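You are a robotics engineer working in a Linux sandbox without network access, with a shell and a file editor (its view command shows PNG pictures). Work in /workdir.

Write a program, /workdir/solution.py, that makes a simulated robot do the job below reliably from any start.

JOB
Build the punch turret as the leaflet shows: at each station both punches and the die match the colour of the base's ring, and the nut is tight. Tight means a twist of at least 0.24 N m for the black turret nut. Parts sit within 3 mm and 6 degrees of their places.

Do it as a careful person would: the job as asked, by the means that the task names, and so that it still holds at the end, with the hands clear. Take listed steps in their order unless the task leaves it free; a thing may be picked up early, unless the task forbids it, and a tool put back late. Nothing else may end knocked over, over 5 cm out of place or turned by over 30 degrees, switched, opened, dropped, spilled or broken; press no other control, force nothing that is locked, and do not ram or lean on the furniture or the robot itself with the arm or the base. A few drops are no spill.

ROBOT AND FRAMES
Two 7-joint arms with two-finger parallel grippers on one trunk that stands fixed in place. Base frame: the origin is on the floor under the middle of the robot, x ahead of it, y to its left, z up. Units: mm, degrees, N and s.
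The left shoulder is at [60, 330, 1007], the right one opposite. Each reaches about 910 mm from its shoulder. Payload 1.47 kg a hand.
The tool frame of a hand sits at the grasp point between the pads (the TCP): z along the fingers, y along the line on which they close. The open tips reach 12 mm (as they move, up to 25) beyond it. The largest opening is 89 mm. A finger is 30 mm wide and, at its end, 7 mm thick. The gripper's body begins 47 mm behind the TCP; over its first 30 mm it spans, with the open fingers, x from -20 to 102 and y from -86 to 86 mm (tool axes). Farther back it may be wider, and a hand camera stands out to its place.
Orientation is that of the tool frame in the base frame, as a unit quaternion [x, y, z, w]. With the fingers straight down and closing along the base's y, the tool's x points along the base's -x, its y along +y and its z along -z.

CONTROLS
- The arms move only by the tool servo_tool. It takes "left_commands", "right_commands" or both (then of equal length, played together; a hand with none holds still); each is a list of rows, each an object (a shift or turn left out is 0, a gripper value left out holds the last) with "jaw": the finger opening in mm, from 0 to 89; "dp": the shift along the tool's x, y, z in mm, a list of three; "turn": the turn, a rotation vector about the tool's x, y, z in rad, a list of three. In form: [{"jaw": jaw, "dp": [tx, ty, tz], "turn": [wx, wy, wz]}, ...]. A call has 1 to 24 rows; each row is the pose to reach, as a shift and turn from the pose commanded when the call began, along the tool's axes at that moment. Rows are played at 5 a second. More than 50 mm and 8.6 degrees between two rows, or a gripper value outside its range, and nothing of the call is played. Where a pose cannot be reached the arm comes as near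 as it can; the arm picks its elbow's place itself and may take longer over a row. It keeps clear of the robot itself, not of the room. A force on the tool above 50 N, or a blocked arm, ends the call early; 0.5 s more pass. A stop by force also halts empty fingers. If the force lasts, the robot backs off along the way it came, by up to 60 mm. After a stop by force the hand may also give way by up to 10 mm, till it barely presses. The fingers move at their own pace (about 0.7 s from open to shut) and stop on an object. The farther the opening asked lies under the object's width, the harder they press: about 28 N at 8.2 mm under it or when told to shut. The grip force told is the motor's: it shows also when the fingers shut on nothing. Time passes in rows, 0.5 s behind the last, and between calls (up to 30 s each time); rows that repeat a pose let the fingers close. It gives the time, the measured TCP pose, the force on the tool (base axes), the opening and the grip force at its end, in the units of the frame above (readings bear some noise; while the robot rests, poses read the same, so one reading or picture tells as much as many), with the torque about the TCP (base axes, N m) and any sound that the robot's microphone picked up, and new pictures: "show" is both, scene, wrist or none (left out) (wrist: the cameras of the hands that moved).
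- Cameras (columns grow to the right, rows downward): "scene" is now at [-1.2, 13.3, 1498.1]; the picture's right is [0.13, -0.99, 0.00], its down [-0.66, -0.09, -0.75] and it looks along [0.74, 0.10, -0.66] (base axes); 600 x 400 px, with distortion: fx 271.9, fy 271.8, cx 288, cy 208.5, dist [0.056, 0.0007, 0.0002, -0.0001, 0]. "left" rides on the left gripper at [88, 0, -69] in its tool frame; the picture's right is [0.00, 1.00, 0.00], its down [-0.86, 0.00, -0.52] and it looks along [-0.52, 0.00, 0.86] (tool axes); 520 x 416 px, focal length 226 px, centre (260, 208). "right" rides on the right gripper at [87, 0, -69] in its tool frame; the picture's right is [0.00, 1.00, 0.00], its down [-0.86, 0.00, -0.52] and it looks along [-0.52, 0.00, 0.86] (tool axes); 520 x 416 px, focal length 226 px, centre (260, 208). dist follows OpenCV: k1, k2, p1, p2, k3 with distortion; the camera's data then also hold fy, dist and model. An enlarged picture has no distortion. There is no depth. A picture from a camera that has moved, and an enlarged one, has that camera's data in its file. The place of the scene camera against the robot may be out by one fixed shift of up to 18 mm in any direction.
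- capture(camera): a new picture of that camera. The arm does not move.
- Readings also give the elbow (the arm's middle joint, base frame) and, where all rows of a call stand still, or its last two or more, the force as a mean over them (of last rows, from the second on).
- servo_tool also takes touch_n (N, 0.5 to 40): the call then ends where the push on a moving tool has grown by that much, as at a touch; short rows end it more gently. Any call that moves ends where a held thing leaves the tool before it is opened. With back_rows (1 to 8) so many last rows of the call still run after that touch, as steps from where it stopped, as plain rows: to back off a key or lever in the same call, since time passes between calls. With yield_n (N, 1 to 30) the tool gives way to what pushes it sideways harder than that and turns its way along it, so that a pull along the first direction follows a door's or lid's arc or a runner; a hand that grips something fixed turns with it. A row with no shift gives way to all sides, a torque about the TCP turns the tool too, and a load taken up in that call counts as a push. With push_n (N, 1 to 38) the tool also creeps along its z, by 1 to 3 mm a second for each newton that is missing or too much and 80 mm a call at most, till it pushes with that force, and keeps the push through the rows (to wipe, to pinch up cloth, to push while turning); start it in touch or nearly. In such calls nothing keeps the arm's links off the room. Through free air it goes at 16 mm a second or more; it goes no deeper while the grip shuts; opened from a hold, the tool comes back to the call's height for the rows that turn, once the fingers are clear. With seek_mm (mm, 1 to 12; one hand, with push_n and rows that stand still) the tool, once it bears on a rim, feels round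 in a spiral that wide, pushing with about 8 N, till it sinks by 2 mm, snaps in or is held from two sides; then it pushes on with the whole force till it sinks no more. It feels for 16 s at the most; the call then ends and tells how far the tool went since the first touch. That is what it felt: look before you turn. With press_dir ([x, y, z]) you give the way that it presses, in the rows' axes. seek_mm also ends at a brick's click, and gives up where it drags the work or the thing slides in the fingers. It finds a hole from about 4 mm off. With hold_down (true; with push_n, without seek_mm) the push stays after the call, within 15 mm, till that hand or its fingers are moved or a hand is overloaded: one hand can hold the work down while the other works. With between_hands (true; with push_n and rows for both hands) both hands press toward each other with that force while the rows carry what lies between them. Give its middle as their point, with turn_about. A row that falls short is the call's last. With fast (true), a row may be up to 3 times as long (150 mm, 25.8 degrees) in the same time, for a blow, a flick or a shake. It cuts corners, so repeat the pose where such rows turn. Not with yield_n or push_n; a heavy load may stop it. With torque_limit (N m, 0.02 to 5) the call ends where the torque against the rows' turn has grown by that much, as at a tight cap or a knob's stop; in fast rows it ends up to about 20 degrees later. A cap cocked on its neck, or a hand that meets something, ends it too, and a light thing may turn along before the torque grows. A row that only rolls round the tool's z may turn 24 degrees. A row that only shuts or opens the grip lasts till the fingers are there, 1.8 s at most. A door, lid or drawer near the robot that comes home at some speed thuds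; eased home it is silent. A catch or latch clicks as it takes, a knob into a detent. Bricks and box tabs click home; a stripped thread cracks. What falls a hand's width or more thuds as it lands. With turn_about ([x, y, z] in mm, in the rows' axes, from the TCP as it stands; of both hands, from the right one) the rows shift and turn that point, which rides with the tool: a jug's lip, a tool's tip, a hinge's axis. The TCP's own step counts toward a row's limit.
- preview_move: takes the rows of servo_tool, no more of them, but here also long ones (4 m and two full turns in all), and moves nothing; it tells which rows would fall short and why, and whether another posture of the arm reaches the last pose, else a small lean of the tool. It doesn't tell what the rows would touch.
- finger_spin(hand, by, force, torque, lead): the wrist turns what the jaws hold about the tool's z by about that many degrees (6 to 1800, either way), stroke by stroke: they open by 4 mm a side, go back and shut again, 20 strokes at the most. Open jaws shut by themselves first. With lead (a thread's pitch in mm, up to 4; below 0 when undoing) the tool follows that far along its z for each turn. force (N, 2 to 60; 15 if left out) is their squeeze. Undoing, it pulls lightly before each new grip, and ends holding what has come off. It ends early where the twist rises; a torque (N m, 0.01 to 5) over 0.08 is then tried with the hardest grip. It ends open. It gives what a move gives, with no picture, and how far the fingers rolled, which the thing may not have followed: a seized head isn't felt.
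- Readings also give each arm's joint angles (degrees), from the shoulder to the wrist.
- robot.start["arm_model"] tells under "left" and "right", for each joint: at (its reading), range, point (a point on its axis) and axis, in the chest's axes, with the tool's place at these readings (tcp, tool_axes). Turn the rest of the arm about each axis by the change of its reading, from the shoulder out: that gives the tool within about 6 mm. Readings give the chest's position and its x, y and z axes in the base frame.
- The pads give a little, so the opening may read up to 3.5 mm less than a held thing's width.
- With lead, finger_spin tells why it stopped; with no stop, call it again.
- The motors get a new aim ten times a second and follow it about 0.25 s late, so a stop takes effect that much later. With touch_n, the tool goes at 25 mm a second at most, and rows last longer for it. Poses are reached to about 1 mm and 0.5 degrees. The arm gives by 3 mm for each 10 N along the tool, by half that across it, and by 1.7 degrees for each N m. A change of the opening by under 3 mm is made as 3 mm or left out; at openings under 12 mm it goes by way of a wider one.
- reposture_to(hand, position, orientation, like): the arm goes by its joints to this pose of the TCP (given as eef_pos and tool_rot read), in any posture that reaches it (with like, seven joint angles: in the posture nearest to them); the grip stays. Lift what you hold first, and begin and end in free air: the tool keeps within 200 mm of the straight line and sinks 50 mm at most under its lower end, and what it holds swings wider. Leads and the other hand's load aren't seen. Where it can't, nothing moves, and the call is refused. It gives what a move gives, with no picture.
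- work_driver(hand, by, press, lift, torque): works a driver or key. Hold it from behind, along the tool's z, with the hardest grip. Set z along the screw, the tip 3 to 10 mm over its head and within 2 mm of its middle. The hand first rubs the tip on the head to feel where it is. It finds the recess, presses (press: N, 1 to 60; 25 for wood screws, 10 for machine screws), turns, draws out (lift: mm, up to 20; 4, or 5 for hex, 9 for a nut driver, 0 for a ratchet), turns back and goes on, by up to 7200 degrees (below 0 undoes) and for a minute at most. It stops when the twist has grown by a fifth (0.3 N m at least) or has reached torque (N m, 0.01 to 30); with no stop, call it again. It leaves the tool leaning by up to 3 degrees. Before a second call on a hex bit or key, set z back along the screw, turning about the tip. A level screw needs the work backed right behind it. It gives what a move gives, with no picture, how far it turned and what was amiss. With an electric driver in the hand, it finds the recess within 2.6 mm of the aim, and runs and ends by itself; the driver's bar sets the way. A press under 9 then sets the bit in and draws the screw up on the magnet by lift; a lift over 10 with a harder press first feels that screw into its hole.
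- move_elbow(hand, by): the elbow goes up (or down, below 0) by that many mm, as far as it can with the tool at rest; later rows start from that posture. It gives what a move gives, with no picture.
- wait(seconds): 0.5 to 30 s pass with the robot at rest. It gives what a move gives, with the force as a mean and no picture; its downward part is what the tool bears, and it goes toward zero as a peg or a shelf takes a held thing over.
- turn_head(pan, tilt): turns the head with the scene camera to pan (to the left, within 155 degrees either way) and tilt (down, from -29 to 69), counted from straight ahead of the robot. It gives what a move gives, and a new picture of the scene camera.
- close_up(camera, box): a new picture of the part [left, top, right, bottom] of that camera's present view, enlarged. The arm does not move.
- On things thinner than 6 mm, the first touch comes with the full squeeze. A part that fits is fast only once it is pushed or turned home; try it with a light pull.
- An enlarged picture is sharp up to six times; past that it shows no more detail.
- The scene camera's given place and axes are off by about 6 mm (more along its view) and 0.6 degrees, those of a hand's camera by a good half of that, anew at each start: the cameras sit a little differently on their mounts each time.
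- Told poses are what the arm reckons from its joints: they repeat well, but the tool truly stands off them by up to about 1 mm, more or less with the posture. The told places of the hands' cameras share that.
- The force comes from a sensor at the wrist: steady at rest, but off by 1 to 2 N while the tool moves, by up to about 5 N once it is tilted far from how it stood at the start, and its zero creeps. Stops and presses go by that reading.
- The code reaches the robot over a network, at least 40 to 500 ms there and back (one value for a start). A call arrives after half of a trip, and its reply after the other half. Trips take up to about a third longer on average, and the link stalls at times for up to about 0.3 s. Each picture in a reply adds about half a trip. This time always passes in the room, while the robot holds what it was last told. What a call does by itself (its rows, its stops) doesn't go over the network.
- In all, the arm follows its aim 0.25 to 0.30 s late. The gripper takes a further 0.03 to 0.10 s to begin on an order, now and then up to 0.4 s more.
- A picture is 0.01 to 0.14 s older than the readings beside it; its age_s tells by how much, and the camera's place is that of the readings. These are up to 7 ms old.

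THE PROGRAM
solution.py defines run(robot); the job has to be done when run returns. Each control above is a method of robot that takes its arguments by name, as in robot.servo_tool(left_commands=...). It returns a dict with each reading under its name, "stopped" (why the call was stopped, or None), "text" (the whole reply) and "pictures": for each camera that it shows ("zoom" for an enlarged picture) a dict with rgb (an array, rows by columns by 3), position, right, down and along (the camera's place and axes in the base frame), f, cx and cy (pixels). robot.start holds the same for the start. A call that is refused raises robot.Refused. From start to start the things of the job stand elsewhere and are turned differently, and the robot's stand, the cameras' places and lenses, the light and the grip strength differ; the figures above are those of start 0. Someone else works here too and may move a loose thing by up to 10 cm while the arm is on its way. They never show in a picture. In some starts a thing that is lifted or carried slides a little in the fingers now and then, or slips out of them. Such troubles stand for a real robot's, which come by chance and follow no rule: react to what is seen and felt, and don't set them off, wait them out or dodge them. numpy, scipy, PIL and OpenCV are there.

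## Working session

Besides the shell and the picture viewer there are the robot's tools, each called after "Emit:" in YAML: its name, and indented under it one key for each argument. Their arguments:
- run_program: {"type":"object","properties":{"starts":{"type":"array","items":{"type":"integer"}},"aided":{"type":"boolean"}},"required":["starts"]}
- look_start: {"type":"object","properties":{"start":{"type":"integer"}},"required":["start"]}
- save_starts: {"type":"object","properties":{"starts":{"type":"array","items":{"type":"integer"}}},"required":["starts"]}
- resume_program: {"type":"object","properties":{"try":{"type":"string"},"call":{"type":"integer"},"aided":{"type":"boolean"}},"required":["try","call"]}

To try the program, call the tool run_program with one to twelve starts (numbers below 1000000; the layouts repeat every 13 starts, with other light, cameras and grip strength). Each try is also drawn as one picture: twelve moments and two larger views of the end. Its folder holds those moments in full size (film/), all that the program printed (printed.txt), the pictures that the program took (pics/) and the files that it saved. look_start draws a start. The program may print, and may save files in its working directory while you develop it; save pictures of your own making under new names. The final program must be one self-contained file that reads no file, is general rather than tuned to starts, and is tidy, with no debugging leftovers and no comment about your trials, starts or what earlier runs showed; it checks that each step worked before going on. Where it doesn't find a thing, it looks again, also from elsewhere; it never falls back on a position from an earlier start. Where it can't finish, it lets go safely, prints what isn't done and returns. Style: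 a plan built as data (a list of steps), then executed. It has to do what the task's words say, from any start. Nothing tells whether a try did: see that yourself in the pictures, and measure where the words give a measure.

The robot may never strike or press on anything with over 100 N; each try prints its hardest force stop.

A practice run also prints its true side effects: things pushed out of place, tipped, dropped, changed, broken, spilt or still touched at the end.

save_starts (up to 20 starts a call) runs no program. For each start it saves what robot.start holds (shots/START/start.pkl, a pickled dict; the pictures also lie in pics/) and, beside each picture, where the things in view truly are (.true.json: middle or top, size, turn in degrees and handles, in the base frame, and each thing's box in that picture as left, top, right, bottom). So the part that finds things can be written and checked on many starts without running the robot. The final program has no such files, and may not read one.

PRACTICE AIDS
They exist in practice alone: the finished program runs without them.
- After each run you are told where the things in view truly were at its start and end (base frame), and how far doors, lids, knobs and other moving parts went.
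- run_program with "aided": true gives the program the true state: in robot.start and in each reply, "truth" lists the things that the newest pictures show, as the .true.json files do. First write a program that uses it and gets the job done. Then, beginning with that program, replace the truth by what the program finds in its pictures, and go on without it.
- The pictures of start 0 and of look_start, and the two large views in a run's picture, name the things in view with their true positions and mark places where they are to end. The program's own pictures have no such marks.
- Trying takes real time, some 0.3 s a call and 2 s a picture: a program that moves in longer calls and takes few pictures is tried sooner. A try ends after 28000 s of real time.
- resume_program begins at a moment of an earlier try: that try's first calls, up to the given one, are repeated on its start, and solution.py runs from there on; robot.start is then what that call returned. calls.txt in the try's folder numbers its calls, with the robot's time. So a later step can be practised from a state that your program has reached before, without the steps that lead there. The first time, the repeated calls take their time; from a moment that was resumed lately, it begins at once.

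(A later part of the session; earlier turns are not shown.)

```bash
cd /workdir; cat src/00_head.py src/10_parts.py src/20_kin.py src/25_shape.py
```

```text
"""Builds the punch turret in the leaflet's order with a two-armed robot.

Units are mm, degrees and N.  A hand's attitude is given by its heading (the compass direction in which
the fingers point) and its tilt from straight down, with the hand camera on top.
"""
from collections import namedtuple
from functools import lru_cache, partial
from itertools import chain, groupby, islice, product

import cv2
import numpy as np
from scipy.optimize import least_squares
from scipy.spatial.transform import Rotation as Rot

UP = np.array([0.0, 0.0, 1.0])


class Setback(Exception):
    """A step went wrong in a way that a fresh look and another attempt may mend."""


def unit(v):
    return v / np.maximum(np.linalg.norm(v, axis=-1, keepdims=True), 1e-9)


def length(v):
    return float(np.linalg.norm(v))


def compass(angle):
    angle = np.radians(angle)
    return np.stack([np.cos(angle), np.sin(angle), 0.0 * angle], -1)


def bearing(v):
    return np.degrees(np.arctan2(v[1], v[0]))


def wrap(angle, period=360.0):
    return (angle + period / 2) % period - period / 2


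def turn(vector):
    """Rotation matrix of a rotation vector in degrees."""
    return Rot.from_rotvec(np.radians(vector)).as_matrix()


def turn_of(rot):
    return np.degrees(Rot.from_matrix(rot).as_rotvec())


def attitude(heading, tilt):
    ahead, c, s = compass(heading), np.cos(np.radians(tilt)), np.sin(np.radians(tilt))
    x, z = c * ahead + s * UP, s * ahead - c * UP
    return np.array([x, np.cross(z, x), z]).T


class Pose:
    """A rigid placement: position p and rotation matrix rot."""

    def __init__(self, p, rot=np.eye(3)):
        self.p, self.rot = np.array(p, float), rot

    def __call__(self, points):
        return np.asarray(points, float) @ self.rot.T + self.p

    def __mul__(self, other):
        return Pose(self(other.p), self.rot @ other.rot)

    def inverse(self):
        return Pose(-self.rot.T @ self.p, self.rot.T)

    def shifted(self, step):
        return Pose(self.p + step, self.rot)

    def spun(self, angle):
        return Pose(self.p, self.rot @ turn(UP * angle))

    @property
    def axis(self):
        return self.rot[:, 2]

    @property
    def yaw(self):
        return bearing(self.rot[:, 0])

    @property
    def lean(self):
        return np.degrees(np.arccos(np.clip(self.rot[2, 2], -1, 1)))


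ORIGIN = Pose([0, 0, 0])
BENCH_HEIGHT, BENCH_EDGE = 890.0, 400.0
BASE_PLACE = Pose([575, 100, BENCH_HEIGHT]).spun(-3)
STATIONS = compass(45 + 90 * np.arange(4)) * 47.0
TIP_RADIUS = {'red': 5.0, 'green': 3.0}
PLATES = ('base', 'die table', 'guide')
REVERSIBLE = ('spacer', 'nut')

# solids: stacked cylinders (radius, bottom, top), measured from the foot; outlines: the cue that tells each
# from its background; circles and holes: (radius, height, cue inside or outside), round its axis or round
# each station; band: bottom and top of the coloured band on its wall; square: height of the square hole.
Shape = namedtuple('Shape', 'solids outlines circles holes band square', defaults=((), (), (), None, None))


@lru_cache(maxsize=None)
def shape_of(kind, colour):
    tip = TIP_RADIUS.get(colour, 0)
    return {
        'base': Shape([(76, 0, 30), (18, 30, 79), (12.8, 79, 201), (5, 201, 216)],
                      holes=[(20.5, 30, '+ring'), (14.4, 30, '-ring')]),
        'lower punch': Shape([(12.4, 0, 10), (9.5, 18, 71), (tip, 76, 90), (8.3, 10, 18), (tip + 2, 71, 74)],
                             3 * ['any'], band=(34, 54)),
        'die table': Shape([(67.7, 0, 27), (17.7, 27, 49)], 2 * ['any'], holes=[(15.9, 27, '+any')], square=49),
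        'die': Shape([(14.8, 0, 22)], band=(8.3, 13.3), circles=[
            (13.65, 22, f'+{colour}'), (9, 22, f'-{colour}'), (14.3, 0, '+any'), (tip + 0.5, 0, '+dark')]),
        'spacer': Shape([(18, 0, 42)], ['any'], [(r, z, cue) for z in (0, 42)
                                                 for r, cue in ((17.9, '+brass'), (13.3, '-brass'))]),
        'guide': Shape([(67.5, 0, 22), (17.6, 22, 36)], ['blue', 'any'], holes=[(10.4, 22, '+any')], square=36),
        'nut': Shape([(17.8, 0, 16)], ['dark'], [(5.1, 0, '+any'), (5.1, 16, '+any')]),
        'upper punch': Shape([(tip, 0, 16), (9.5, 16, 85), (12.1, 85, 95)], 3 * ['dark'], [(9.05, 95, f'+{colour}')],
                             band=(43, 60)),
    }[kind]


# The pads' lowest corner is `low` over the part's foot, and the part's axis is `ahead` of the pads' middle.
Grip = namedtuple('Grip', 'tilt low ahead width')

# stock: height of the foot over the bench as the part is laid out, and what holds it there; plate and seat:
# the plate that takes it and the height of its foot over that plate's; fall: how far it may sink into its
# seat by itself; grips: those for a part that stands, the usual one first; side_grips: those for one that lies.
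Handling = namedtuple('Handling', 'stock holder plate seat fall grips side_grips', defaults=[()])
HANDLING = {
    'base': Handling(0, None, None, 0, 0, [Grip(60, 83, 5, 20), Grip(45, 83, 5, 20)]),
    'lower punch': Handling(8, 'lower block', 'base', 14, 0, [Grip(60, 36.5, 10, 19), Grip(25, 52, 0, 19)],
                            [Grip(60, 33, 17, 19), Grip(72, 33, 16, 19), Grip(60, 21, 17, 19), Grip(45, 38, 17, 19),
                             Grip(90, 22, 12, 19), Grip(90, 40, 12, 19)]),
    'die table': Handling(10, 'board', 'base', 79, 0, [Grip(45, 29.5, 4, 36), Grip(25, 29.5, 0, 36)]),
    'die': Handling(8, 'rack plate', 'die table', 12, 12,
                    [Grip(60, 8, 8.5, 29.5), Grip(25, 8, 0, 29.5), Grip(60, 16.5, 10, 29.5)],
                    [Grip(68, 5.5, 12, 29.5), Grip(60, -4, 14, 29.5), Grip(90, -4, 11, 29.5), Grip(60, 16.5, 10, 29.5)]),
    'spacer': Handling(10, 'board', 'die table', 49, 0, [Grip(45, 15, 3, 36), Grip(25, 15, 0, 36)],
                       [Grip(60, 10, 11, 36), Grip(45, 6, 11, 36), Grip(90, 6, 11, 36)]),
    'guide': Handling(10, 'board', 'die table', 91, 0, [Grip(45, 24, 4, 35), Grip(25, 24, 0, 35)]),
    'nut': Handling(10, 'board', 'guide', 45, 0, [Grip(45, 3, 4, 35), Grip(25, 3, 0, 35)],
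                    [Grip(68, 2.5, 9, 35), Grip(90, -7, 11, 35)]),
    'upper punch': Handling(8, 'upper block', 'guide', -62, 52,
                            [Grip(60, 83.5, 10, 24.5), Grip(50, 83.5, 5, 24.5), Grip(60, 55, 10, 19)],
                            [Grip(60, 43, 17, 19), Grip(72, 43, 16, 19), Grip(45, 46, 17, 19), Grip(60, 22, 17, 19),
                             Grip(90, 24, 12, 19), Grip(90, 44, 12, 19)]),
}
KIT = ([(kind, None) for kind in PLATES + REVERSIBLE]
       + [(kind, colour) for kind in ('lower punch', 'die', 'upper punch') for colour in 2 * list(TIP_RADIUS)])


def column(centre, top, radius, half_length=0, half_width=0, yaw=0):
    """An obstacle that reaches up to some height, within a radius of a rectangle."""
    return centre[0], centre[1], top, radius, half_length, half_width, np.radians(yaw)


class Part:
    """A thing of the kit and where it is believed to be: its foot, with its axis along z."""

    def __init__(self, kind, colour=None, pose=None):
        self.kind, self.colour, self.pose = kind, colour, pose
        self.shape = shape_of(kind, colour)
        self.height = max(top for _, _, top in self.shape.solids)
        self.radius = max(r for r, _, _ in self.shape.solids)
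        self.fitted = self.lost = False
        self.fumbles = 0

    def __str__(self):
        return f'{self.colour} {self.kind}' if self.colour else self.kind

    def at(self, pose):
        return Part(self.kind, self.colour, pose)

    @property
    def middle(self):
        return self.pose(UP * self.height / 2)

    @property
    def lies(self):
        return 45 < self.pose.lean < 135

    def reversed(self, pose):
        """The pose that fills the same room with the part's ends exchanged."""
        return pose * Pose(UP * self.height, turn([180, 0, 0]))

    def attitudes(self, slopes=()):
        """Poses with its middle on the origin: upright and, given some slopes, upside down and on its side."""
        if self.kind in PLATES:
            tips = [np.zeros(3), *compass(np.arange(0, 360, 45)) * 15] if any(slopes) else [np.zeros(3)]
            rots = [turn(tip) @ turn(UP * yaw) for tip, yaw in product(tips, range(-40, 50, 10))]
        else:
            ways = range(0, 180 if self.kind in REVERSIBLE else 360, 10 if self.height > 50 else 20)
            rots = [np.eye(3)] + [turn([180, 0, 0])] * (bool(slopes) and self.kind in ('die', 'upper punch'))
            rots += [turn(UP * way) @ turn([0, 90 + slope, 0]) for way, slope in product(ways, slopes)]
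        return [Pose(-rot[:, 2] * self.height / 2, rot) for rot in rots]

    def resting(self, slopes=()):
        """The same attitudes, raised to rest on the origin."""
        return [pose.shifted(-UP * pose(self.hull())[:, 2].min()) for pose in self.attitudes(slopes)]

    def hull(self):
        """Points on its surface and axis, in its own frame."""
        ring = np.vstack([compass(np.arange(0, 360, 15 if self.radius > 30 else 30)), np.zeros(3)])
        return np.vstack([ring * r + z * UP for r, bottom, top in self.shape.solids
                          for z in np.linspace(bottom, top, (top - bottom) // 20 + 2)])

    def columns(self):
        """Upright columns that contain it."""
        if self.pose.lean < 10:
            return [column(self.pose.p, self.pose.p[2] + top, r) for r, _, top in self.shape.solids]
        return [column(p, p[2] + r, r) for r, bottom, top in self.shape.solids
                for p in self.pose(np.linspace(bottom, top, int((top - bottom) / r) + 2)[:, None] * UP)]

    def hides(self, points, eye):
        """Which of the points it hides from an eye."""
        back = self.pose.inverse()
        start = back(points)
        ray = back(eye) - start
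        radius, bottom, top = np.array(self.shape.solids, float).T[:, :, None]
        rise = np.where(abs(ray[:, 2]) < 1e-6, 1e-6, ray[:, 2])
        ends = (np.array([bottom + 0.3, top - 0.3]) - start[:, 2]) / rise
        enter, leave = np.maximum(ends.min(0), 0), np.minimum(ends.max(0), 1)
        nearest = -(start[:, :2] * ray[:, :2]).sum(1) / ((ray[:, :2] ** 2).sum(1) + 1e-9)
        passing = start[:, :2] + np.clip(nearest, enter, leave)[..., None] * ray[:, :2]
        return ((enter < leave) & (np.linalg.norm(passing, axis=-1) < radius - 0.3)).any(0)

    def edges(self, eye):
        """The edges that face an eye, as rows of point, direction, way to the cue's side, and cue."""
        eye, shape, rows = self.pose.inverse()(eye), self.shape, []

        def add(points, along, across, cue):
            channel, sign = CUES[cue]
            rows.append(np.column_stack([*np.broadcast_arrays(points, along, sign * across),
                                         np.full(len(points), channel)]))

        def spokes(radius):
            return compass(np.linspace(0, 360, int(np.clip(3 * radius, 16, 72)), endpoint=False))

        def circle(out, radius, centre, across, cue):
            add(centre + out * radius, np.cross(UP, out), across, cue)

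        def walls(radius, bottom, top, cue):
            half = np.degrees(np.arccos(min(1, radius / np.hypot(*eye[:2]))))
            heights = np.arange(bottom + 1.5, top - 1, 2.5)[:, None] * UP
            for out in compass(bearing(eye) + np.array([half, -half])) if half > 25 else ():
                add(out * radius + heights, UP, -out, cue)

        for (radius, bottom, top), outline in zip(shape.solids, shape.outlines):
            out = spokes(radius)
            walls(radius, bottom, top, outline)
            for z, face_seen in ((bottom, eye[2] < bottom), (top, eye[2] > top)):
                wall_seen = out @ eye > radius
                shown = wall_seen | face_seen if outline == 'any' else wall_seen != face_seen
                inward = -out[shown] * radius + UP * ((bottom + top) / 2 - z)
                circle(out[shown], radius, z * UP, inward, outline)
        for marks, centres in ((shape.circles, [np.zeros(3)]), (shape.holes, STATIONS)):
            for (radius, z, cue), centre in product(marks, centres):
                if (eye[2] > z) == (z > 0):
                    out = spokes(radius)
                    circle(out, radius, centre + z * UP, -out if cue[0] == '+' else out, cue[1:])
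        if shape.band:
            radius = next(r for r, bottom, top in shape.solids if bottom < shape.band[1] < top)
            out = spokes(radius)
            out = out[(unit(eye - out * radius - shape.band[1] * UP) * out).sum(1) > 0.12]
            walls(radius, *shape.band, self.colour)
            for z, way in zip(shape.band, (UP, -UP)):
                circle(out, radius, z * UP, way, self.colour)
        for out in compass(np.arange(0, 360, 90)) if shape.square else ():
            side = np.cross(UP, out)
            add(out * 10.3 + shape.square * UP + np.linspace(-8, 8, 9)[:, None] * side, side, out, 'any')
        rows = np.vstack(rows or [np.zeros((0, 10))])
        return np.column_stack([self.pose(rows[:, :3]), rows[:, 3:6] @ self.pose.rot.T,
                                rows[:, 6:9] @ self.pose.rot.T, rows[:, 9]])


class Fixture:
    """A box that stays where it is: the board, the pieces of the rack, or the leaflet."""
    SIZES = {'board': (420, 170, 10), 'rack plate': (240, 260, 8), 'lower block': (44, 260, 17),
             'upper block': (44, 260, 50), 'leaflet': (0, 420, 297)}
    colour = None
    fitted = lost = False

    def __init__(self, kind, pose):
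        self.kind, self.pose, self.size = kind, pose, np.array(self.SIZES[kind], float)

    def at(self, pose):
        return Fixture(self.kind, pose)

    @property
    def middle(self):
        return self.pose(UP * self.size[2] / 2)

    def columns(self):
        """Upright columns that contain it: one, or a flight of them if it leans."""
        steps = self.pose(np.linspace(0, self.size[2], 7 if self.pose.lean > 1 else 2)[:, None] * UP)
        return [column((a + b) / 2, b[2], 0, (self.size[0] + length((b - a)[:2])) / 2, self.size[1] / 2, self.pose.yaw)
                for a, b in zip(steps, steps[1:])]

    def hides(self, points, eye):
        """Which of the points it hides from an eye."""
        start, end = ((np.asarray(p) - self.middle) @ self.pose.rot for p in (points, eye))
        half = np.maximum(self.size / 2 - 0.3, 0)
        ends = (np.array([-half, half])[:, None] - start) / (end - start + 1e-9)
        return np.maximum(ends.min(0).max(1), 0) < np.minimum(ends.max(0).min(1), 1)

    def edges(self, eye):
        """The outline of its front, in the form of Part.edges."""
        corners = self.pose(self.size * [(-0.5, -0.5, 0), (-0.5, 0.5, 0), (-0.5, 0.5, 1), (-0.5, -0.5, 1)])
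        return np.array([(*point, *unit(b - a), *unit(self.middle - point), CUES['any'][0])
                         for a, b in zip(corners, np.roll(corners, 1, 0)) for point in np.linspace(a, b, 40)])
class Kinematics:
    """Forward and closed-form inverse kinematics of one arm; joint 7 is the free parameter."""

    def __init__(self, start, side):
        model = start['arm_model'][side]
        chest = np.array(start['chest position'], float)
        self.at = np.radians(model['at'])
        self.low, self.high = np.radians(model['range']).T
        self.points = np.array(model['point']) + chest
        self.axes = unit(np.array(model['axis'], float))
        self.tcp = np.array(model['tcp']) + chest
        self.tool = Rot.from_matrix(np.array(model['tool_axes']).T).as_matrix()
        tcp, _, points, axes = self.forward(np.zeros(7))
        self.shoulder = points[0]
        self.sense = np.sign(axes[0, 2])
        self.upper = (points[3] - points[0])[[0, 2]]
        self.fore = (points[5] - points[3])[[0, 2]]
        self.hand = (tcp - points[5])[[0, 2]]

    def forward(self, q):
        rot, shift, points, axes = np.eye(3), np.zeros(3), [], []
        turns = Rot.from_rotvec(self.axes * (q - self.at)[:, None]).as_matrix()
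        for point, axis, turn in zip(self.points, self.axes, turns):
            points.append(rot @ point + shift)
            axes.append(rot @ axis)
            shift = shift + rot @ (point - turn @ point)
            rot = rot @ turn
        return rot @ self.tcp + shift, rot @ self.tool, np.array(points), np.array(axes)

    def postures(self, p, rot):
        """All postures (rad) for a pose, with their elbows, wrists and spare reach."""
        roll = np.tile(np.radians(np.arange(-170, 171, 2.5)), 2)
        branch = np.repeat([1, -1], len(roll) // 2)
        z = rot[:, 2]
        x6 = -np.cos(roll)[:, None] * rot[:, 0] + np.sin(roll)[:, None] * rot[:, 1]
        y6 = np.cross(z, x6)
        wrist = p - self.hand[1] * z - self.hand[0] * x6
        span = np.linalg.norm(wrist - self.shoulder, axis=1)
        d = (wrist - self.shoulder) / span[:, None]
        a, b = np.hypot(*self.upper), np.hypot(*self.fore)
        bend = (span ** 2 - a * a - b * b) / (2 * a * b)
        q4 = np.arccos(np.clip(bend, -1, 1)) + np.arctan2(*self.upper) - np.arctan2(*self.fore)
        c4, s4 = np.cos(q4), np.sin(q4)
        chord = np.arctan2(self.upper[0] + c4 * self.fore[0] + s4 * self.fore[1],
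                           self.upper[1] - s4 * self.fore[0] + c4 * self.fore[1])
        cone = q4 - chord
        along = (y6 * d).sum(1)
        e1 = unit(y6 - along[:, None] * d)
        k = -along / (np.tan(cone) * np.sqrt(1 - along ** 2) + 1e-9)
        side = k[:, None] * e1 + (branch * np.sqrt(np.clip(1 - k * k, 0, 1)))[:, None] * np.cross(d, e1)
        z3 = np.cos(chord)[:, None] * d - np.sin(chord)[:, None] * side
        x3 = np.sin(chord)[:, None] * d + np.cos(chord)[:, None] * side
        y3 = np.cross(z3, x3)
        z4 = c4[:, None] * z3 + s4[:, None] * x3
        x4 = np.cross(y3, z4)
        q5 = np.arctan2(-(y6 * x4).sum(1), (y6 * y3).sum(1))
        q6 = np.arctan2(np.cross(y6, z4) @ z, z4 @ z)
        elbow = self.shoulder + self.upper[0] * x3 + self.upper[1] * z3
        found = []
        for s in (1, -1):
            q = np.stack([self.sense * np.arctan2(s * z3[:, 1], s * z3[:, 0]),
                          s * np.arccos(np.clip(z3[:, 2], -1, 1)),
                          self.sense * np.arctan2(s * y3[:, 2], -s * x3[:, 2]),
                          q4, self.sense * q5, q6, self.sense * roll], 1)
            good = (abs(bend) < 1) & (abs(k) < 1) & ((q > self.low) & (q < self.high)).all(1)
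            found.append((q[good], elbow[good], wrist[good], (a + b - span)[good]))
        return [np.concatenate(column) for column in zip(*found)]
PAD_MIDDLE = np.array([0.0, 0.0, 4.5])

# The gripper as tapered blocks in the tool frame: middle and half size at either end.
BODY_BLOCKS = np.array([((0, 0, -47), (21, 48, 0), (0, 0, -160), (38, 48, 0)),
                        ((0, 0, -160), (40, 48, 0), (0, 0, -200), (42, 48, 0)),
                        ((-46, 0, -85), (11, 18, 0), (-46, 0, -122), (11, 18, 0)),
                        ((86, 0, -72), (15, 14, 0), (97, 0, -94), (15, 14, 0)),
                        ((80, 0, -97), (0, 5, 6), (35, 0, -125), (0, 5, 6))], float)


def finger_blocks(jaw):
    gap = jaw / 2
    tip = np.sqrt(55 ** 2 - (gap - 8) ** 2) - 30
    finger = np.array([((0, gap + 3.5, tip), (15, 3.5, 0), (0, gap + 3.5, tip - 40), (15, 3.5, 0)),
                       ((0, gap + 11, tip - 10), (9, 4, 0), (0, gap + 11, tip - 42), (9, 4, 0)),
                       ((0, gap + 12, tip - 42), (15, 8, 0), (0, 22, -60), (15, 8, 0)),
                       ((0, gap + 15, tip - 48), (8, 0, 9), (0, min(gap + 53, 86), tip - 72 - gap / 4), (8, 0, 9))])
    return np.concatenate([finger, finger * [[1, -1, 1], [1, 1, 1], [1, -1, 1], [1, 1, 1]]])


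@lru_cache(maxsize=None)
def hand_points(jaw):
    """Points on the gripper's surface, for clearance checks."""
    points = []
    for start, start_half, end, end_half in (*finger_blocks(jaw), *BODY_BLOCKS):
        pitch = 5 if start[2] > -45 else 9
        for t in np.linspace(0, 1, int(np.linalg.norm(end - start) / pitch) + 2):
            half = start_half + (end_half - start_half) * t
            ticks = [np.linspace(-1, 1, int(2 * h / pitch) + 2) if h else [0.0] for h in half]
            grid = np.stack(np.meshgrid(*ticks), -1).reshape(-1, 3)
            if 0 < t < 1:
                grid = grid[abs(grid).max(1) == 1]
            points.append(start + (end - start) * t + grid * half)
    return np.vstack(points)


def hold_of(grip):
    """The tool's pose in the frame of the part that it grips."""
    rot, tilt = attitude(0, grip.tilt), np.radians(grip.tilt)
    return Pose([-grip.ahead, 0, grip.low + 20 * np.cos(tilt) + 15 * np.sin(tilt)] - rot @ PAD_MIDDLE, rot)


def rear_of(tool):
    """The level direction in which the hand backs away."""
    return -unit((tool.axis + 0.01 * tool.rot[:, 0]) * [1, 1, 0])


def higher_than(columns, height):
    return columns[columns[:, 2] > height]


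def offsets(points, columns):
    """How far each point is outside and over each column that comes near."""
    middle = points[:, :2].mean(0)
    span = np.hypot(*(points[:, :2] - middle).T).max()
    near = np.hypot(*(columns[:, :2] - middle).T) - columns[:, 3:6].sum(1) < span + 110
    x, y, top, radius, *half, yaw = np.float32(higher_than(columns[near], points[:, 2].min() - 110).T)
    px, py, pz = np.float32(points.T[:, :, None])
    along = abs((px - x) * np.cos(yaw) + (py - y) * np.sin(yaw)) - half[0]
    across = abs((py - y) * np.cos(yaw) - (px - x) * np.sin(yaw)) - half[1]
    return from_corner(along, across) - radius, pz - top


def from_corner(a, b):
    """Signed distance from the quadrant in which both coordinates are negative."""
    return np.sqrt(np.maximum(a, 0) ** 2 + np.maximum(b, 0) ** 2) + np.minimum(np.maximum(a, b), 0)


def gaps(points, columns):
    """Distance of each point from the nearest column."""
    return from_corner(*offsets(points, columns)).min(1, initial=110)


def rise_to_clear(points, columns, margin):
    """How far the points must rise to be level with the top of every column within a margin of them."""
    out, over = offsets(points, columns)
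    return -float(over[out < margin].min(initial=110))


def link_gaps(tool, elbows, wrists, columns):
    """Clearance of forearm and wrist, for each of several postures."""
    knuckle = tool([0, 0, -235])
    balls = [wrists + (elbows - wrists) * t for t in (0, 0.15, 0.3, 0.5, 0.75, 1)] + [(wrists + knuckle) / 2]
    return gaps(np.vstack(balls), columns).reshape(len(balls), -1).min(0) - 60
```

```bash
cd /workdir; cat src/27_view.py src/30_arm.py
```

```text
# A cue names the channel in which an edge shows, and its sign there: log brightness, red against green,
# blue against yellow, and either ring colour.  The last one stands for a step in any channel.
CUES = {'dark': (0, -1), 'red': (1, 1), 'green': (1, -1), 'blue': (2, 1), 'brass': (2, -1), 'ring': (3, 1),
        'any': (4, 1)}
FAINTEST_STEP = np.array([0.016, 4.5, 4.0, 4.5], np.float32)
CUE_WEIGHT = np.array([1.0, 2.5, 1.5, 2.5, 1.0])
DIRECTIONS = 16
FINEST_PIXEL = 0.3


class View:
    """A picture, reduced by some factor, with its camera; mount corrects the camera's told pose."""

    def __init__(self, picture, mount, reduce=1.0, tool=None, jaw=0):
        axes = np.array([picture['right'], picture['down'], picture['along']]).T
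        self.told, self.mount = Pose(picture['position'], Rot.from_matrix(axes).as_matrix()), mount
        rgb = cv2.resize(np.float32(picture['rgb']), None, fx=1 / reduce, fy=1 / reduce, interpolation=cv2.INTER_AREA)
        self.f, self.centre = picture['f'] / reduce, np.array([picture['cx'], picture['cy']]) / reduce - 0.5
        self.size = np.array(rgb.shape[1::-1])
        r, g, b = cv2.split(cv2.GaussianBlur(rgb, (0, 0), 0.9))
        tint = r + b - 2 * g
        self.channels = np.dstack([np.log((r + g + b) / 3 + 15), tint, b - r, abs(tint)]) / FAINTEST_STEP
        self.free = np.zeros(rgb.shape[:2], np.uint8)
        self.free[3:-3, 3:-3] = 1
        self.maps = {}
        if tool is not None:
            self.mask_fingers(tool, jaw)

    @property
    def camera(self):
        return self.told * self.mount

    def project(self, points):
        seen = self.camera.inverse()(points)
        return self.centre + self.f * seen[..., :2] / np.maximum(seen[..., 2:], 1)

    def rays(self, pixels):
        flat = (np.asarray(pixels) - self.centre) / self.f
        return np.concatenate([flat, np.ones_like(flat[..., :1])], -1) @ self.camera.rot.T

    def pixel_size(self, point):
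        return max(self.camera.inverse()(point)[2], 1) / self.f

    def shows(self, pixels):
        x, y = np.clip(np.round(pixels), 0, self.size - 1).astype(int).T
        return self.free[y, x] > 0

    def sample(self, pixels):
        return cv2.remap(self.channels, np.float32(pixels), None, cv2.INTER_LINEAR, borderMode=cv2.BORDER_REPLICATE)

    def mask_fingers(self, tool, jaw):
        corners = np.array(list(product((-1, 1), repeat=3)))
        for start, start_half, end, end_half in finger_blocks(jaw):
            points = np.vstack([start + corners * (start_half + 0.8), end + corners * (end_half + 0.8)])
            outline = cv2.convexHull(np.int32(self.project(tool(points))))
            cv2.fillConvexPoly(self.free, outline, 0)

    def edges(self, parts, others):
        """The visible edge points of some parts: points, pixels, normals in the picture, and cues."""
        eye = self.camera.p
        rows = np.vstack([part.edges(eye) for part in parts])
        rows = rows[self.shows(self.project(rows[:, :3]))]
        for part in (*parts, *others):
            rows = rows[~part.hides(rows[:, :3], eye)]
        points, pixels = rows[:, :3], self.project(rows[:, :3])
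        normals = unit(self.project(points + 0.1 * rows[:, 3:6]) - pixels)[:, ::-1] * [1, -1]
        side = ((self.project(points + 0.02 * rows[:, 6:9]) - pixels) * normals).sum(1)
        return points, pixels, normals * np.where(side < 0, -1, 1)[:, None], rows[:, 9].astype(int)

    def response(self, cue, direction):
        """How well each pixel's surroundings show an edge of one cue and direction, from 0 to 1."""
        if not self.maps:
            gx, gy = (cv2.Sobel(self.channels, cv2.CV_32F, *order) / 8 for order in ((1, 0), (0, 1)))
            length = np.maximum(np.hypot(gx, gy), 1.5)
            self.maps['gradient'] = gx / length, gy / length
        if (cue, direction) not in self.maps:
            gx, gy = self.maps['gradient']
            c, s, _ = np.float32(compass(direction * 360 / DIRECTIONS))
            fit = abs(c * gx[..., :3] + s * gy[..., :3]).max(2) if cue == 4 else c * gx[..., cue] + s * gy[..., cue]
            self.maps[cue, direction] = cv2.dilate(np.maximum(fit, 0) ** 5, np.ones((3, 3)))
        return self.maps[cue, direction]

    def best_shift(self, parts, others, reach, taken=()):
        """Slides the parts' edges over the picture, avoiding the places of the parts that are taken.

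        Gives the best match and its shift at constant height.
        """
        _, pixels, normals, cues = self.edges(parts, others)
        if len(cues) < 15:
            return 0.0, np.zeros(3)
        middle = parts[0].middle
        n = int(reach / self.pixel_size(middle)) + 1
        total = np.zeros((2 * n + 1, 2 * n + 1), np.float32)
        directions = np.round(bearing(normals.T) * DIRECTIONS / 360).astype(int) % DIRECTIONS
        for (x, y), cue, direction in zip(np.round(pixels).astype(int), cues, directions):
            patch = self.response(cue, direction)[max(y - n, 0):y + n + 1, max(x - n, 0):x + n + 1]
            top, left = max(n - y, 0), max(n - x, 0)
            total[top:top + patch.shape[0], left:left + patch.shape[1]] += np.float32(CUE_WEIGHT[cue]) * patch
        for part in taken:
            where = self.project(part.middle) - self.project(middle) + n
            cv2.circle(total, np.int32(where).tolist(), int(1.4 * part.radius / self.pixel_size(middle)), 0, -1)
        _, best, _, where = cv2.minMaxLoc(cv2.GaussianBlur(total, (0, 0), 0.8))
        ray = self.rays(self.project(middle) + where - n)
        shift = self.camera.p + ray * (middle[2] - self.camera.p[2]) / min(ray[2], -0.1) - middle
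        return best / CUE_WEIGHT[cues].sum(), shift

    def measure(self, parts, others, window):
        """Finds the picture's edges near the parts': points, normals of the edges' sight planes, weights."""
        points, pixels, normals, cues = self.edges(parts, others)
        if not len(cues):
            return points, points, np.zeros(0), np.zeros(0, bool)
        n = int(max(window / self.pixel_size(parts[0].middle), 2.5)) + 1
        profiles = self.sample(pixels[:, None] + normals[:, None] * np.arange(-n - 2, n + 3)[:, None])
        steps = (profiles[:, 2:] - profiles[:, :-2]) / 2
        steps = np.dstack([steps, np.linalg.norm(steps[..., :3], axis=2)])[np.arange(len(cues)), :, cues]
        before, here, after = steps[:, :-2], steps[:, 1:-1], steps[:, 2:]
        peaks = (here >= before) & (here > after) & (here > 1)
        nearness = np.exp(-(np.arange(-n, n + 1) / n) ** 2)
        best = np.arange(len(cues)), np.argmax(peaks * np.sqrt(abs(here)) * nearness, 1)
        bend = np.minimum(before[best] - 2 * here[best] + after[best], -1e-6)
        offsets = best[1] - n + np.clip((before[best] - after[best]) / (2 * bend), -1, 1)
        found = pixels + normals * offsets[:, None]
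        planes = unit(np.cross(self.rays(found), self.rays(found + normals[:, ::-1] * [1, -1])))
        return points, planes, CUE_WEIGHT[cues], peaks[best]


# How well a pose explains a picture: the edges found less those missed, and the share found.
Fit = namedtuple('Fit', 'evidence share')


def crossing(views, points):
    """Where the lines of sight from some views through some points meet."""
    across = [np.eye(3) - np.outer(*2 * [unit(point - view.camera.p)]) for view, point in zip(views, points)]
    return np.linalg.solve(sum(across), sum(a @ point for a, point in zip(across, points)))


def align(parts, views, others, slack, window):
    """Moves the parts as one body onto their edges in the views, and gives the Fit.

    slack is the expected error of their pose: three shifts and three turns.
    """
    pivot = parts[0].middle
    stiffness = (np.array(slack) * np.repeat([1, np.pi / 180], 3)) ** -2.0
    total = np.zeros(6)
    for reach in (window, window, *np.geomspace(window, 0.9, 5)[1:], 0.9):
        normal, pull = np.diag(stiffness), -stiffness * total
        hits = visible = 0.0
        for view in views:
            points, planes, weights, found = view.measure(parts, others, reach)
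            miss = (planes * (points - view.camera.p)).sum(1)
            grain = max(0.3, 0.5 * view.pixel_size(pivot))
            rows = np.hstack([planes, np.cross(points - pivot, planes)])
            trust = found * weights / (1 + (miss / max(grain, reach / 2)) ** 2) ** 2 / grain ** 2 / 4
            normal += rows.T @ (rows * trust[:, None])
            pull -= rows.T @ (trust * miss)
            hits += weights[found & (abs(miss) < 2 * grain)].sum()
            visible += weights.sum()
        step = np.linalg.solve(normal, pull)
        total += step
        change = Pose(pivot + step[:3], turn(np.degrees(step[3:]))) * Pose(-pivot)
        for part in parts:
            part.pose = change * part.pose
    return Fit(2 * hits - visible, hits / max(visible, 40))


def solve_mount(sightings, base, mount_slack, base_slack):
    """Fits a correction of a camera's mount and the base's pose to pairs of a view and the base's apparent pose in it.

    Gives both, and the largest misfit of a station that is left.
    """
    centres = STATIONS + UP * shape_of('base', None).solids[0][2]
    seen = [view.camera.inverse()(pose(centres)) for view, pose in sightings]
    slack = np.concatenate([mount_slack, base_slack])

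    def unpack(x):
        return Pose(x[:3], turn(x[3:6])), base.shifted(x[6:9]).spun(x[9])

    def misfit(x):
        mount, pose = unpack(x)
        expected = np.vstack([(view.camera * mount).inverse()(pose(centres)) for view, _ in sightings])
        return np.cross(unit(np.vstack(seen)), expected).ravel()

    best = least_squares(lambda x: np.concatenate([misfit(x) / 0.35, x / slack]), np.zeros(10), x_scale=slack).x
    return *unpack(best), abs(misfit(best)).max()
def round_the_turret(first, last, berth, pitch):
    """Spots from one to another that pass the turret on the robot's side at some distance, and stay over the bench."""
    ends = np.array([(bearing(p) % 360, length(p[:2]), p[2]) for p in (first - BASE_PLACE.p, last - BASE_PLACE.p)])
    angle, radius, z = np.linspace(*ends, int(abs(ends[1, 0] - ends[0, 0]) / pitch) + 3)[1:-1].T
    spots = BASE_PLACE.p + compass(angle) * np.maximum(radius, berth)[:, None] + UP * z[:, None]
    spots[:, 0] = np.maximum(spots[:, 0], BASE_PLACE.p[0] - berth)
    return [first, *spots, last]


class Arm:
    """One arm with its hand camera: readings, straight moves and moves by the joints."""

    def __init__(self, robot, side):
        self.robot, self.side = robot, side
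        self.kin = Kinematics(robot.start, side)
        self.mount = ORIGIN
        self.load = self.grasp = self.load_width = None
        self.note(robot.start)
        self.aim = self.pose
        whole = View(robot.start['pictures'][side], self.mount)
        self.lens, self.optics = self.pose.inverse() * whole.camera, (whole.f, whole.centre, whole.size)

    def note(self, reply):
        """Takes over the readings of a reply, and notices when the load has gone."""
        def read(name):
            return np.array(reply[f'{self.side}_{name}'], float)
        self.pose = Pose(read('eef_pos'), Rot.from_quat(read('tool_rot')).as_matrix())
        self.joints = np.radians(read('joint angles'))
        self.force, self.width = read('contact_force'), float(read('gripper_width'))
        self.stopped = reply['stopped'] or ''
        if self.stopped:
            self.aim = self.pose
        if self.load:
            part = self.load
            part.pose = self.pose * self.grasp
            if self.width < self.load_width - 7 or 'left the tool' in self.stopped:
                self.load, part.lost = None, True
                raise Setback(f'the {part} slipped out of the {self.side} hand')

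    def rest(self, seconds=0.5):
        self.note(self.robot.wait(seconds=seconds))

    def servo(self, rows, **options):
        self.note(self.robot.servo_tool(**{self.side + '_commands': rows}, **options))

    def move(self, goal, step=30.0, **options):
        """Straight move of the commanded pose; tells whether it ran to its end."""
        while True:
            change = self.aim.inverse() * goal
            spin = turn_of(change.rot)
            count = max(1, int(np.ceil(max(length(change.p) / step, length(spin) / 6))))
            shares = np.arange(1, min(count, 24) + 1) / count
            self.aim = self.aim * Pose(change.p * shares[-1], turn(spin * shares[-1]))
            self.servo([{'dp': list(change.p * s), 'turn': list(np.radians(spin) * s)} for s in shares], **options)
            if self.stopped or count <= 24:
                return not self.stopped

    def shift(self, offset, **options):
        return self.move(self.aim.shifted(offset), **options)

    def set_jaw(self, jaw):
        if abs(jaw - self.width) > 2:
            self.servo([{'jaw': float(jaw)}])

    def settle(self, goal, point=PAD_MIDDLE, within=0.4):
        """Gently brings a point of the tool to where the goal has it; gives the distance that is left."""
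        for _ in range(5):
            miss, twist = goal(point) - self.pose(point), turn_of(goal.rot @ self.pose.rot.T)
            if length(miss * [1, 1, 0.5]) < within and length(twist) < 0.5:
                break
            gain = 1.0 if length(miss) > 2 else 0.6
            rot = turn(twist * gain * (length(twist) > 0.35)) @ self.aim.rot
            if not self.move(Pose(self.aim(point) + gain * miss - rot @ point, rot), touch_n=7):
                break
        return length(goal(point) - self.pose(point))

    def postures(self, tool, columns):
        """The usable postures for a pose and their costs: elbow high, joints and reach to spare."""
        q, elbow, wrist, spare = self.kin.postures(tool.p, tool.rot)
        if not len(q):
            return q, np.zeros(0)
        to_limit = np.minimum(q - self.kin.low, self.kin.high - q).min(1)
        room = link_gaps(tool, elbow, wrist, columns)
        cost = (np.clip(1260 - elbow[:, 2], 0, None) / 60 + 0.5 * abs(q[:, 2]) + 0.3 * abs(q[:, 4])
                + 8 * np.clip(0.35 - to_limit, 0, 1) + np.clip(35 - spare, 0, None) / 8
                + 4 * np.clip(0.25 - abs(q[:, 5]), 0, 1) + np.clip(45 - room, 0, None) / 8)
        usable = (room > 8) & (elbow[:, 2] > self.kin.shoulder[2] + 70)
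        return q[usable], cost[usable]

    def posture(self, tool, columns, near=None, pull=1.5):
        """The best posture for a pose and its cost, which may include the joints' way from another."""
        q, cost = self.postures(tool, columns)
        if not len(q):
            return None, np.inf
        if near is not None:
            cost = cost + pull * np.linalg.norm(q - near, axis=1)
        return q[np.argmin(cost)], cost.min()

    def body(self):
        """Points of the gripper and of what it carries."""
        points = hand_points(int(self.width) + 1)[::3]
        return np.vstack([points, self.grasp(self.load.hull())]) if self.load else points

    def first_usable(self, poses, columns):
        """The first of some poses that the arm reaches with room round the hand, else the last."""
        return next((pose for pose in poses if gaps(pose(self.body()), columns).min() > 10
                     and self.posture(pose, columns)[0] is not None), poses[-1])

    def swing_gap(self, q0, q1, columns):
        """Least clearance on the way from one posture to another, or the first sign that there is none."""
        body, least = self.body(), np.inf
        for q in np.linspace(q0, q1, int(abs(q1 - q0).max() / 0.04) + 2):
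            p, rot, joints, _ = self.kin.forward(q)
            tool = Pose(p, rot)
            gap = min(gaps(tool(body), columns).min(), link_gaps(tool, joints[3:4], joints[5:6], columns)[0] + 10)
            if gap < min(least - 3, 0) and np.isfinite(least):
                return gap
            least = min(least, gap)
        return least

    def home(self):
        side = np.sign(self.kin.shoulder[1])
        return Pose(self.kin.shoulder + [360, 150 * side, 190], attitude(15 * side, 25))

    def follow(self, poses, last, columns):
        """The smoothest chain of postures through some poses that ends in a given one, or None."""
        chains, costs = self.joints[None, None], np.zeros(1)
        for q, cost in (*(self.postures(pose, columns) for pose in poses), (last[None], 0)):
            if not len(q):
                return None
            totals = costs[:, None] + 4 * ((chains[:, -1, None] - q) ** 2).sum(2)
            chains, costs = np.concatenate([chains[totals.argmin(0)], q[:, None]], 1), totals.min(0) + 0.3 * cost
        return list(chains[0]) if abs(np.diff(chains[0], axis=0)).max() < 1.6 else None

    def low_ways(self, goal, q, columns):
        """Ways that keep a load close to the bench: straight or round the turret, and rising only near the goal."""
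        twist, body = turn_of(goal.rot @ self.pose.rot.T), self.body()
        rises = {0, 25, 60, 120, max(0, round(goal.p[2] - self.pose.p[2]))}
        ways = product(rises, (0, 50, 110), (0, 100, 130), (1, 3))
        for rise, back, berth, fineness in sorted(ways, key=lambda way: np.dot(way, (2, 1, 0.7, 40))):
            first, high = self.pose.shifted(UP * rise), goal.shifted(rear_of(goal) * back)
            last = high.p + UP * min(0, first.p[2] - high.p[2])
            if berth:
                spots = round_the_turret(first.p, last, berth, 45 / fineness)
            else:
                count = max(length(last - first.p) / 130, length(twist) / 40)
                spots = np.linspace(first.p, last, int(count * fineness) + 2)
            poses = [Pose(spot, turn(twist * share) @ first.rot)
                     for spot, share in zip(spots, np.linspace(0, 1, len(spots)))]
            if back and high.p[2] > last[2] + 10:
                poses.append(high)
            poses = [pose for pose in poses if min(length(pose.p - end.p) for end in (self.pose, goal)) > 10]
            if all(pose.p[0] > BENCH_EDGE + 30 and gaps(pose(body), columns).min() > 8 for pose in poses):
                yield self.follow(poses, q, columns)

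    def high_ways(self, goal, q, columns):
        """Ways by postures above and behind the two ends and high over the bench, the shortest first."""
        def exits(tool, near):
            back = unit((self.kin.shoulder - tool.p) * [1, 1, 0])
            above = [self.posture(tool.shifted(rise * UP + retreat * back), columns, near, 6)[0]
                     for rise, retreat in ((50, 20), (110, 0), (110, 60), (170, 100))]
            above = [[via] for via in above if via is not None]
            aloft = [self.posture(Pose(self.kin.shoulder * [1, y, 1] + [400, 0, z], rot), columns, near, 6)[0]
                     for y, z, rot in product((0.5, 1.2), (230, 350), (tool.rot, attitude(0, 30)))]
            return [[]] + above + [first + [via] for first in [[]] + above[1:2] for via in aloft if via is not None]
        yield [self.joints, q]
        ways = [[self.joints, *a, *b[::-1], q] for a, b in product(exits(self.pose, self.joints), exits(goal, q))]
        yield from sorted(ways, key=lambda way: sum(length(b - a) + 1 for a, b in zip(way, way[1:])))

    def travel(self, goal, columns, near=None):
        """Goes by the joints to a pose in free air, on a way that clears all known things."""
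        q, _ = self.posture(goal, columns, near)
        if q is None:
            raise Setback(f'the {self.side} arm cannot reach {goal.p.round()}')
        gap = lru_cache(maxsize=None)(lambda a, b: self.swing_gap(np.array(a), np.array(b), columns))
        at_ends = min(gap(tuple(k), tuple(k)) for k in (self.joints, q)) - 3
        choices = [(self.low_ways, 10)] * bool(self.load) + [(self.high_ways, 25), (self.high_ways, 10)]
        for ways, margin in choices:
            for way in filter(None, ways(goal, q, columns)):
                if all(gap(tuple(a), tuple(b)) >= min(margin, at_ends) for a, b in zip(way, way[1:])):
                    for via in way[1:]:
                        self.swing(via)
                    return
        raise Setback(f'no clear way for the {self.side} arm to {goal.p.round()}')

    def swing(self, q, splits=5):
        """Moves the joints evenly to a posture, in halves where the way bulges or is refused."""
        path = np.array([self.kin.forward(k)[0] for k in np.linspace(self.joints, q, 9)])
        bulge = np.linspace(path[0], path[-1], 9) - path
        p, rot, _, _ = self.kin.forward(q)
        try:
            if np.linalg.norm(bulge, axis=1).max() < 150 and bulge[:, 2].max() < 40:
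                reply = self.robot.reposture_to(hand=self.side, position=list(p), like=list(np.degrees(q)),
                                                orientation=list(Rot.from_matrix(rot).as_quat()))
                self.aim = Pose(p, rot)
                self.note(reply)
                if self.stopped:
                    raise Setback(f'the {self.side} arm was stopped: {self.stopped}')
                return
        except self.robot.Refused:
            pass
        if not splits:
            raise Setback(f'the {self.side} arm refuses to go to {p.round()}')
        self.swing((self.joints + q) / 2, splits - 1)
        self.swing(q, splits - 1)

    def viewpoint(self, point, heading, tilt, distance):
        """The tool pose from which the camera sees a point just above the fingers."""
        rot = attitude(heading, tilt)
        return Pose(point - rot @ self.lens([0, -0.15 * distance, distance]), rot)

    def look(self, parts, margin):
        """A view of the hand camera, enlarged to show some parts with a margin round them."""
        camera, (f, middle, size) = self.pose * self.lens * self.mount, self.optics
        seen = camera.inverse()(np.vstack([parts[0].middle, *(part.edges(camera.p)[:, :3] for part in parts)]))
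        depths = np.maximum(seen[:, 2:], 50)
        low, high = (np.clip(middle + f * (seen[:, :2] + side) / depths, 0, size) for side in (-margin, margin))
        half = np.clip(((high.max(0) - low.min(0)) / size).max(), 1 / 6, 1) * size / 2
        centre = np.clip((high.max(0) + low.min(0)) / 2, half, size - half)
        box = [int(round(v)) for v in (*(centre - half), *(centre + half))]
        picture = self.robot.close_up(camera=self.side, box=box)['pictures']['zoom']
        return View(picture, self.mount, max(1, FINEST_PIXEL * picture['f'] / depths.mean()), self.pose, self.width)
```

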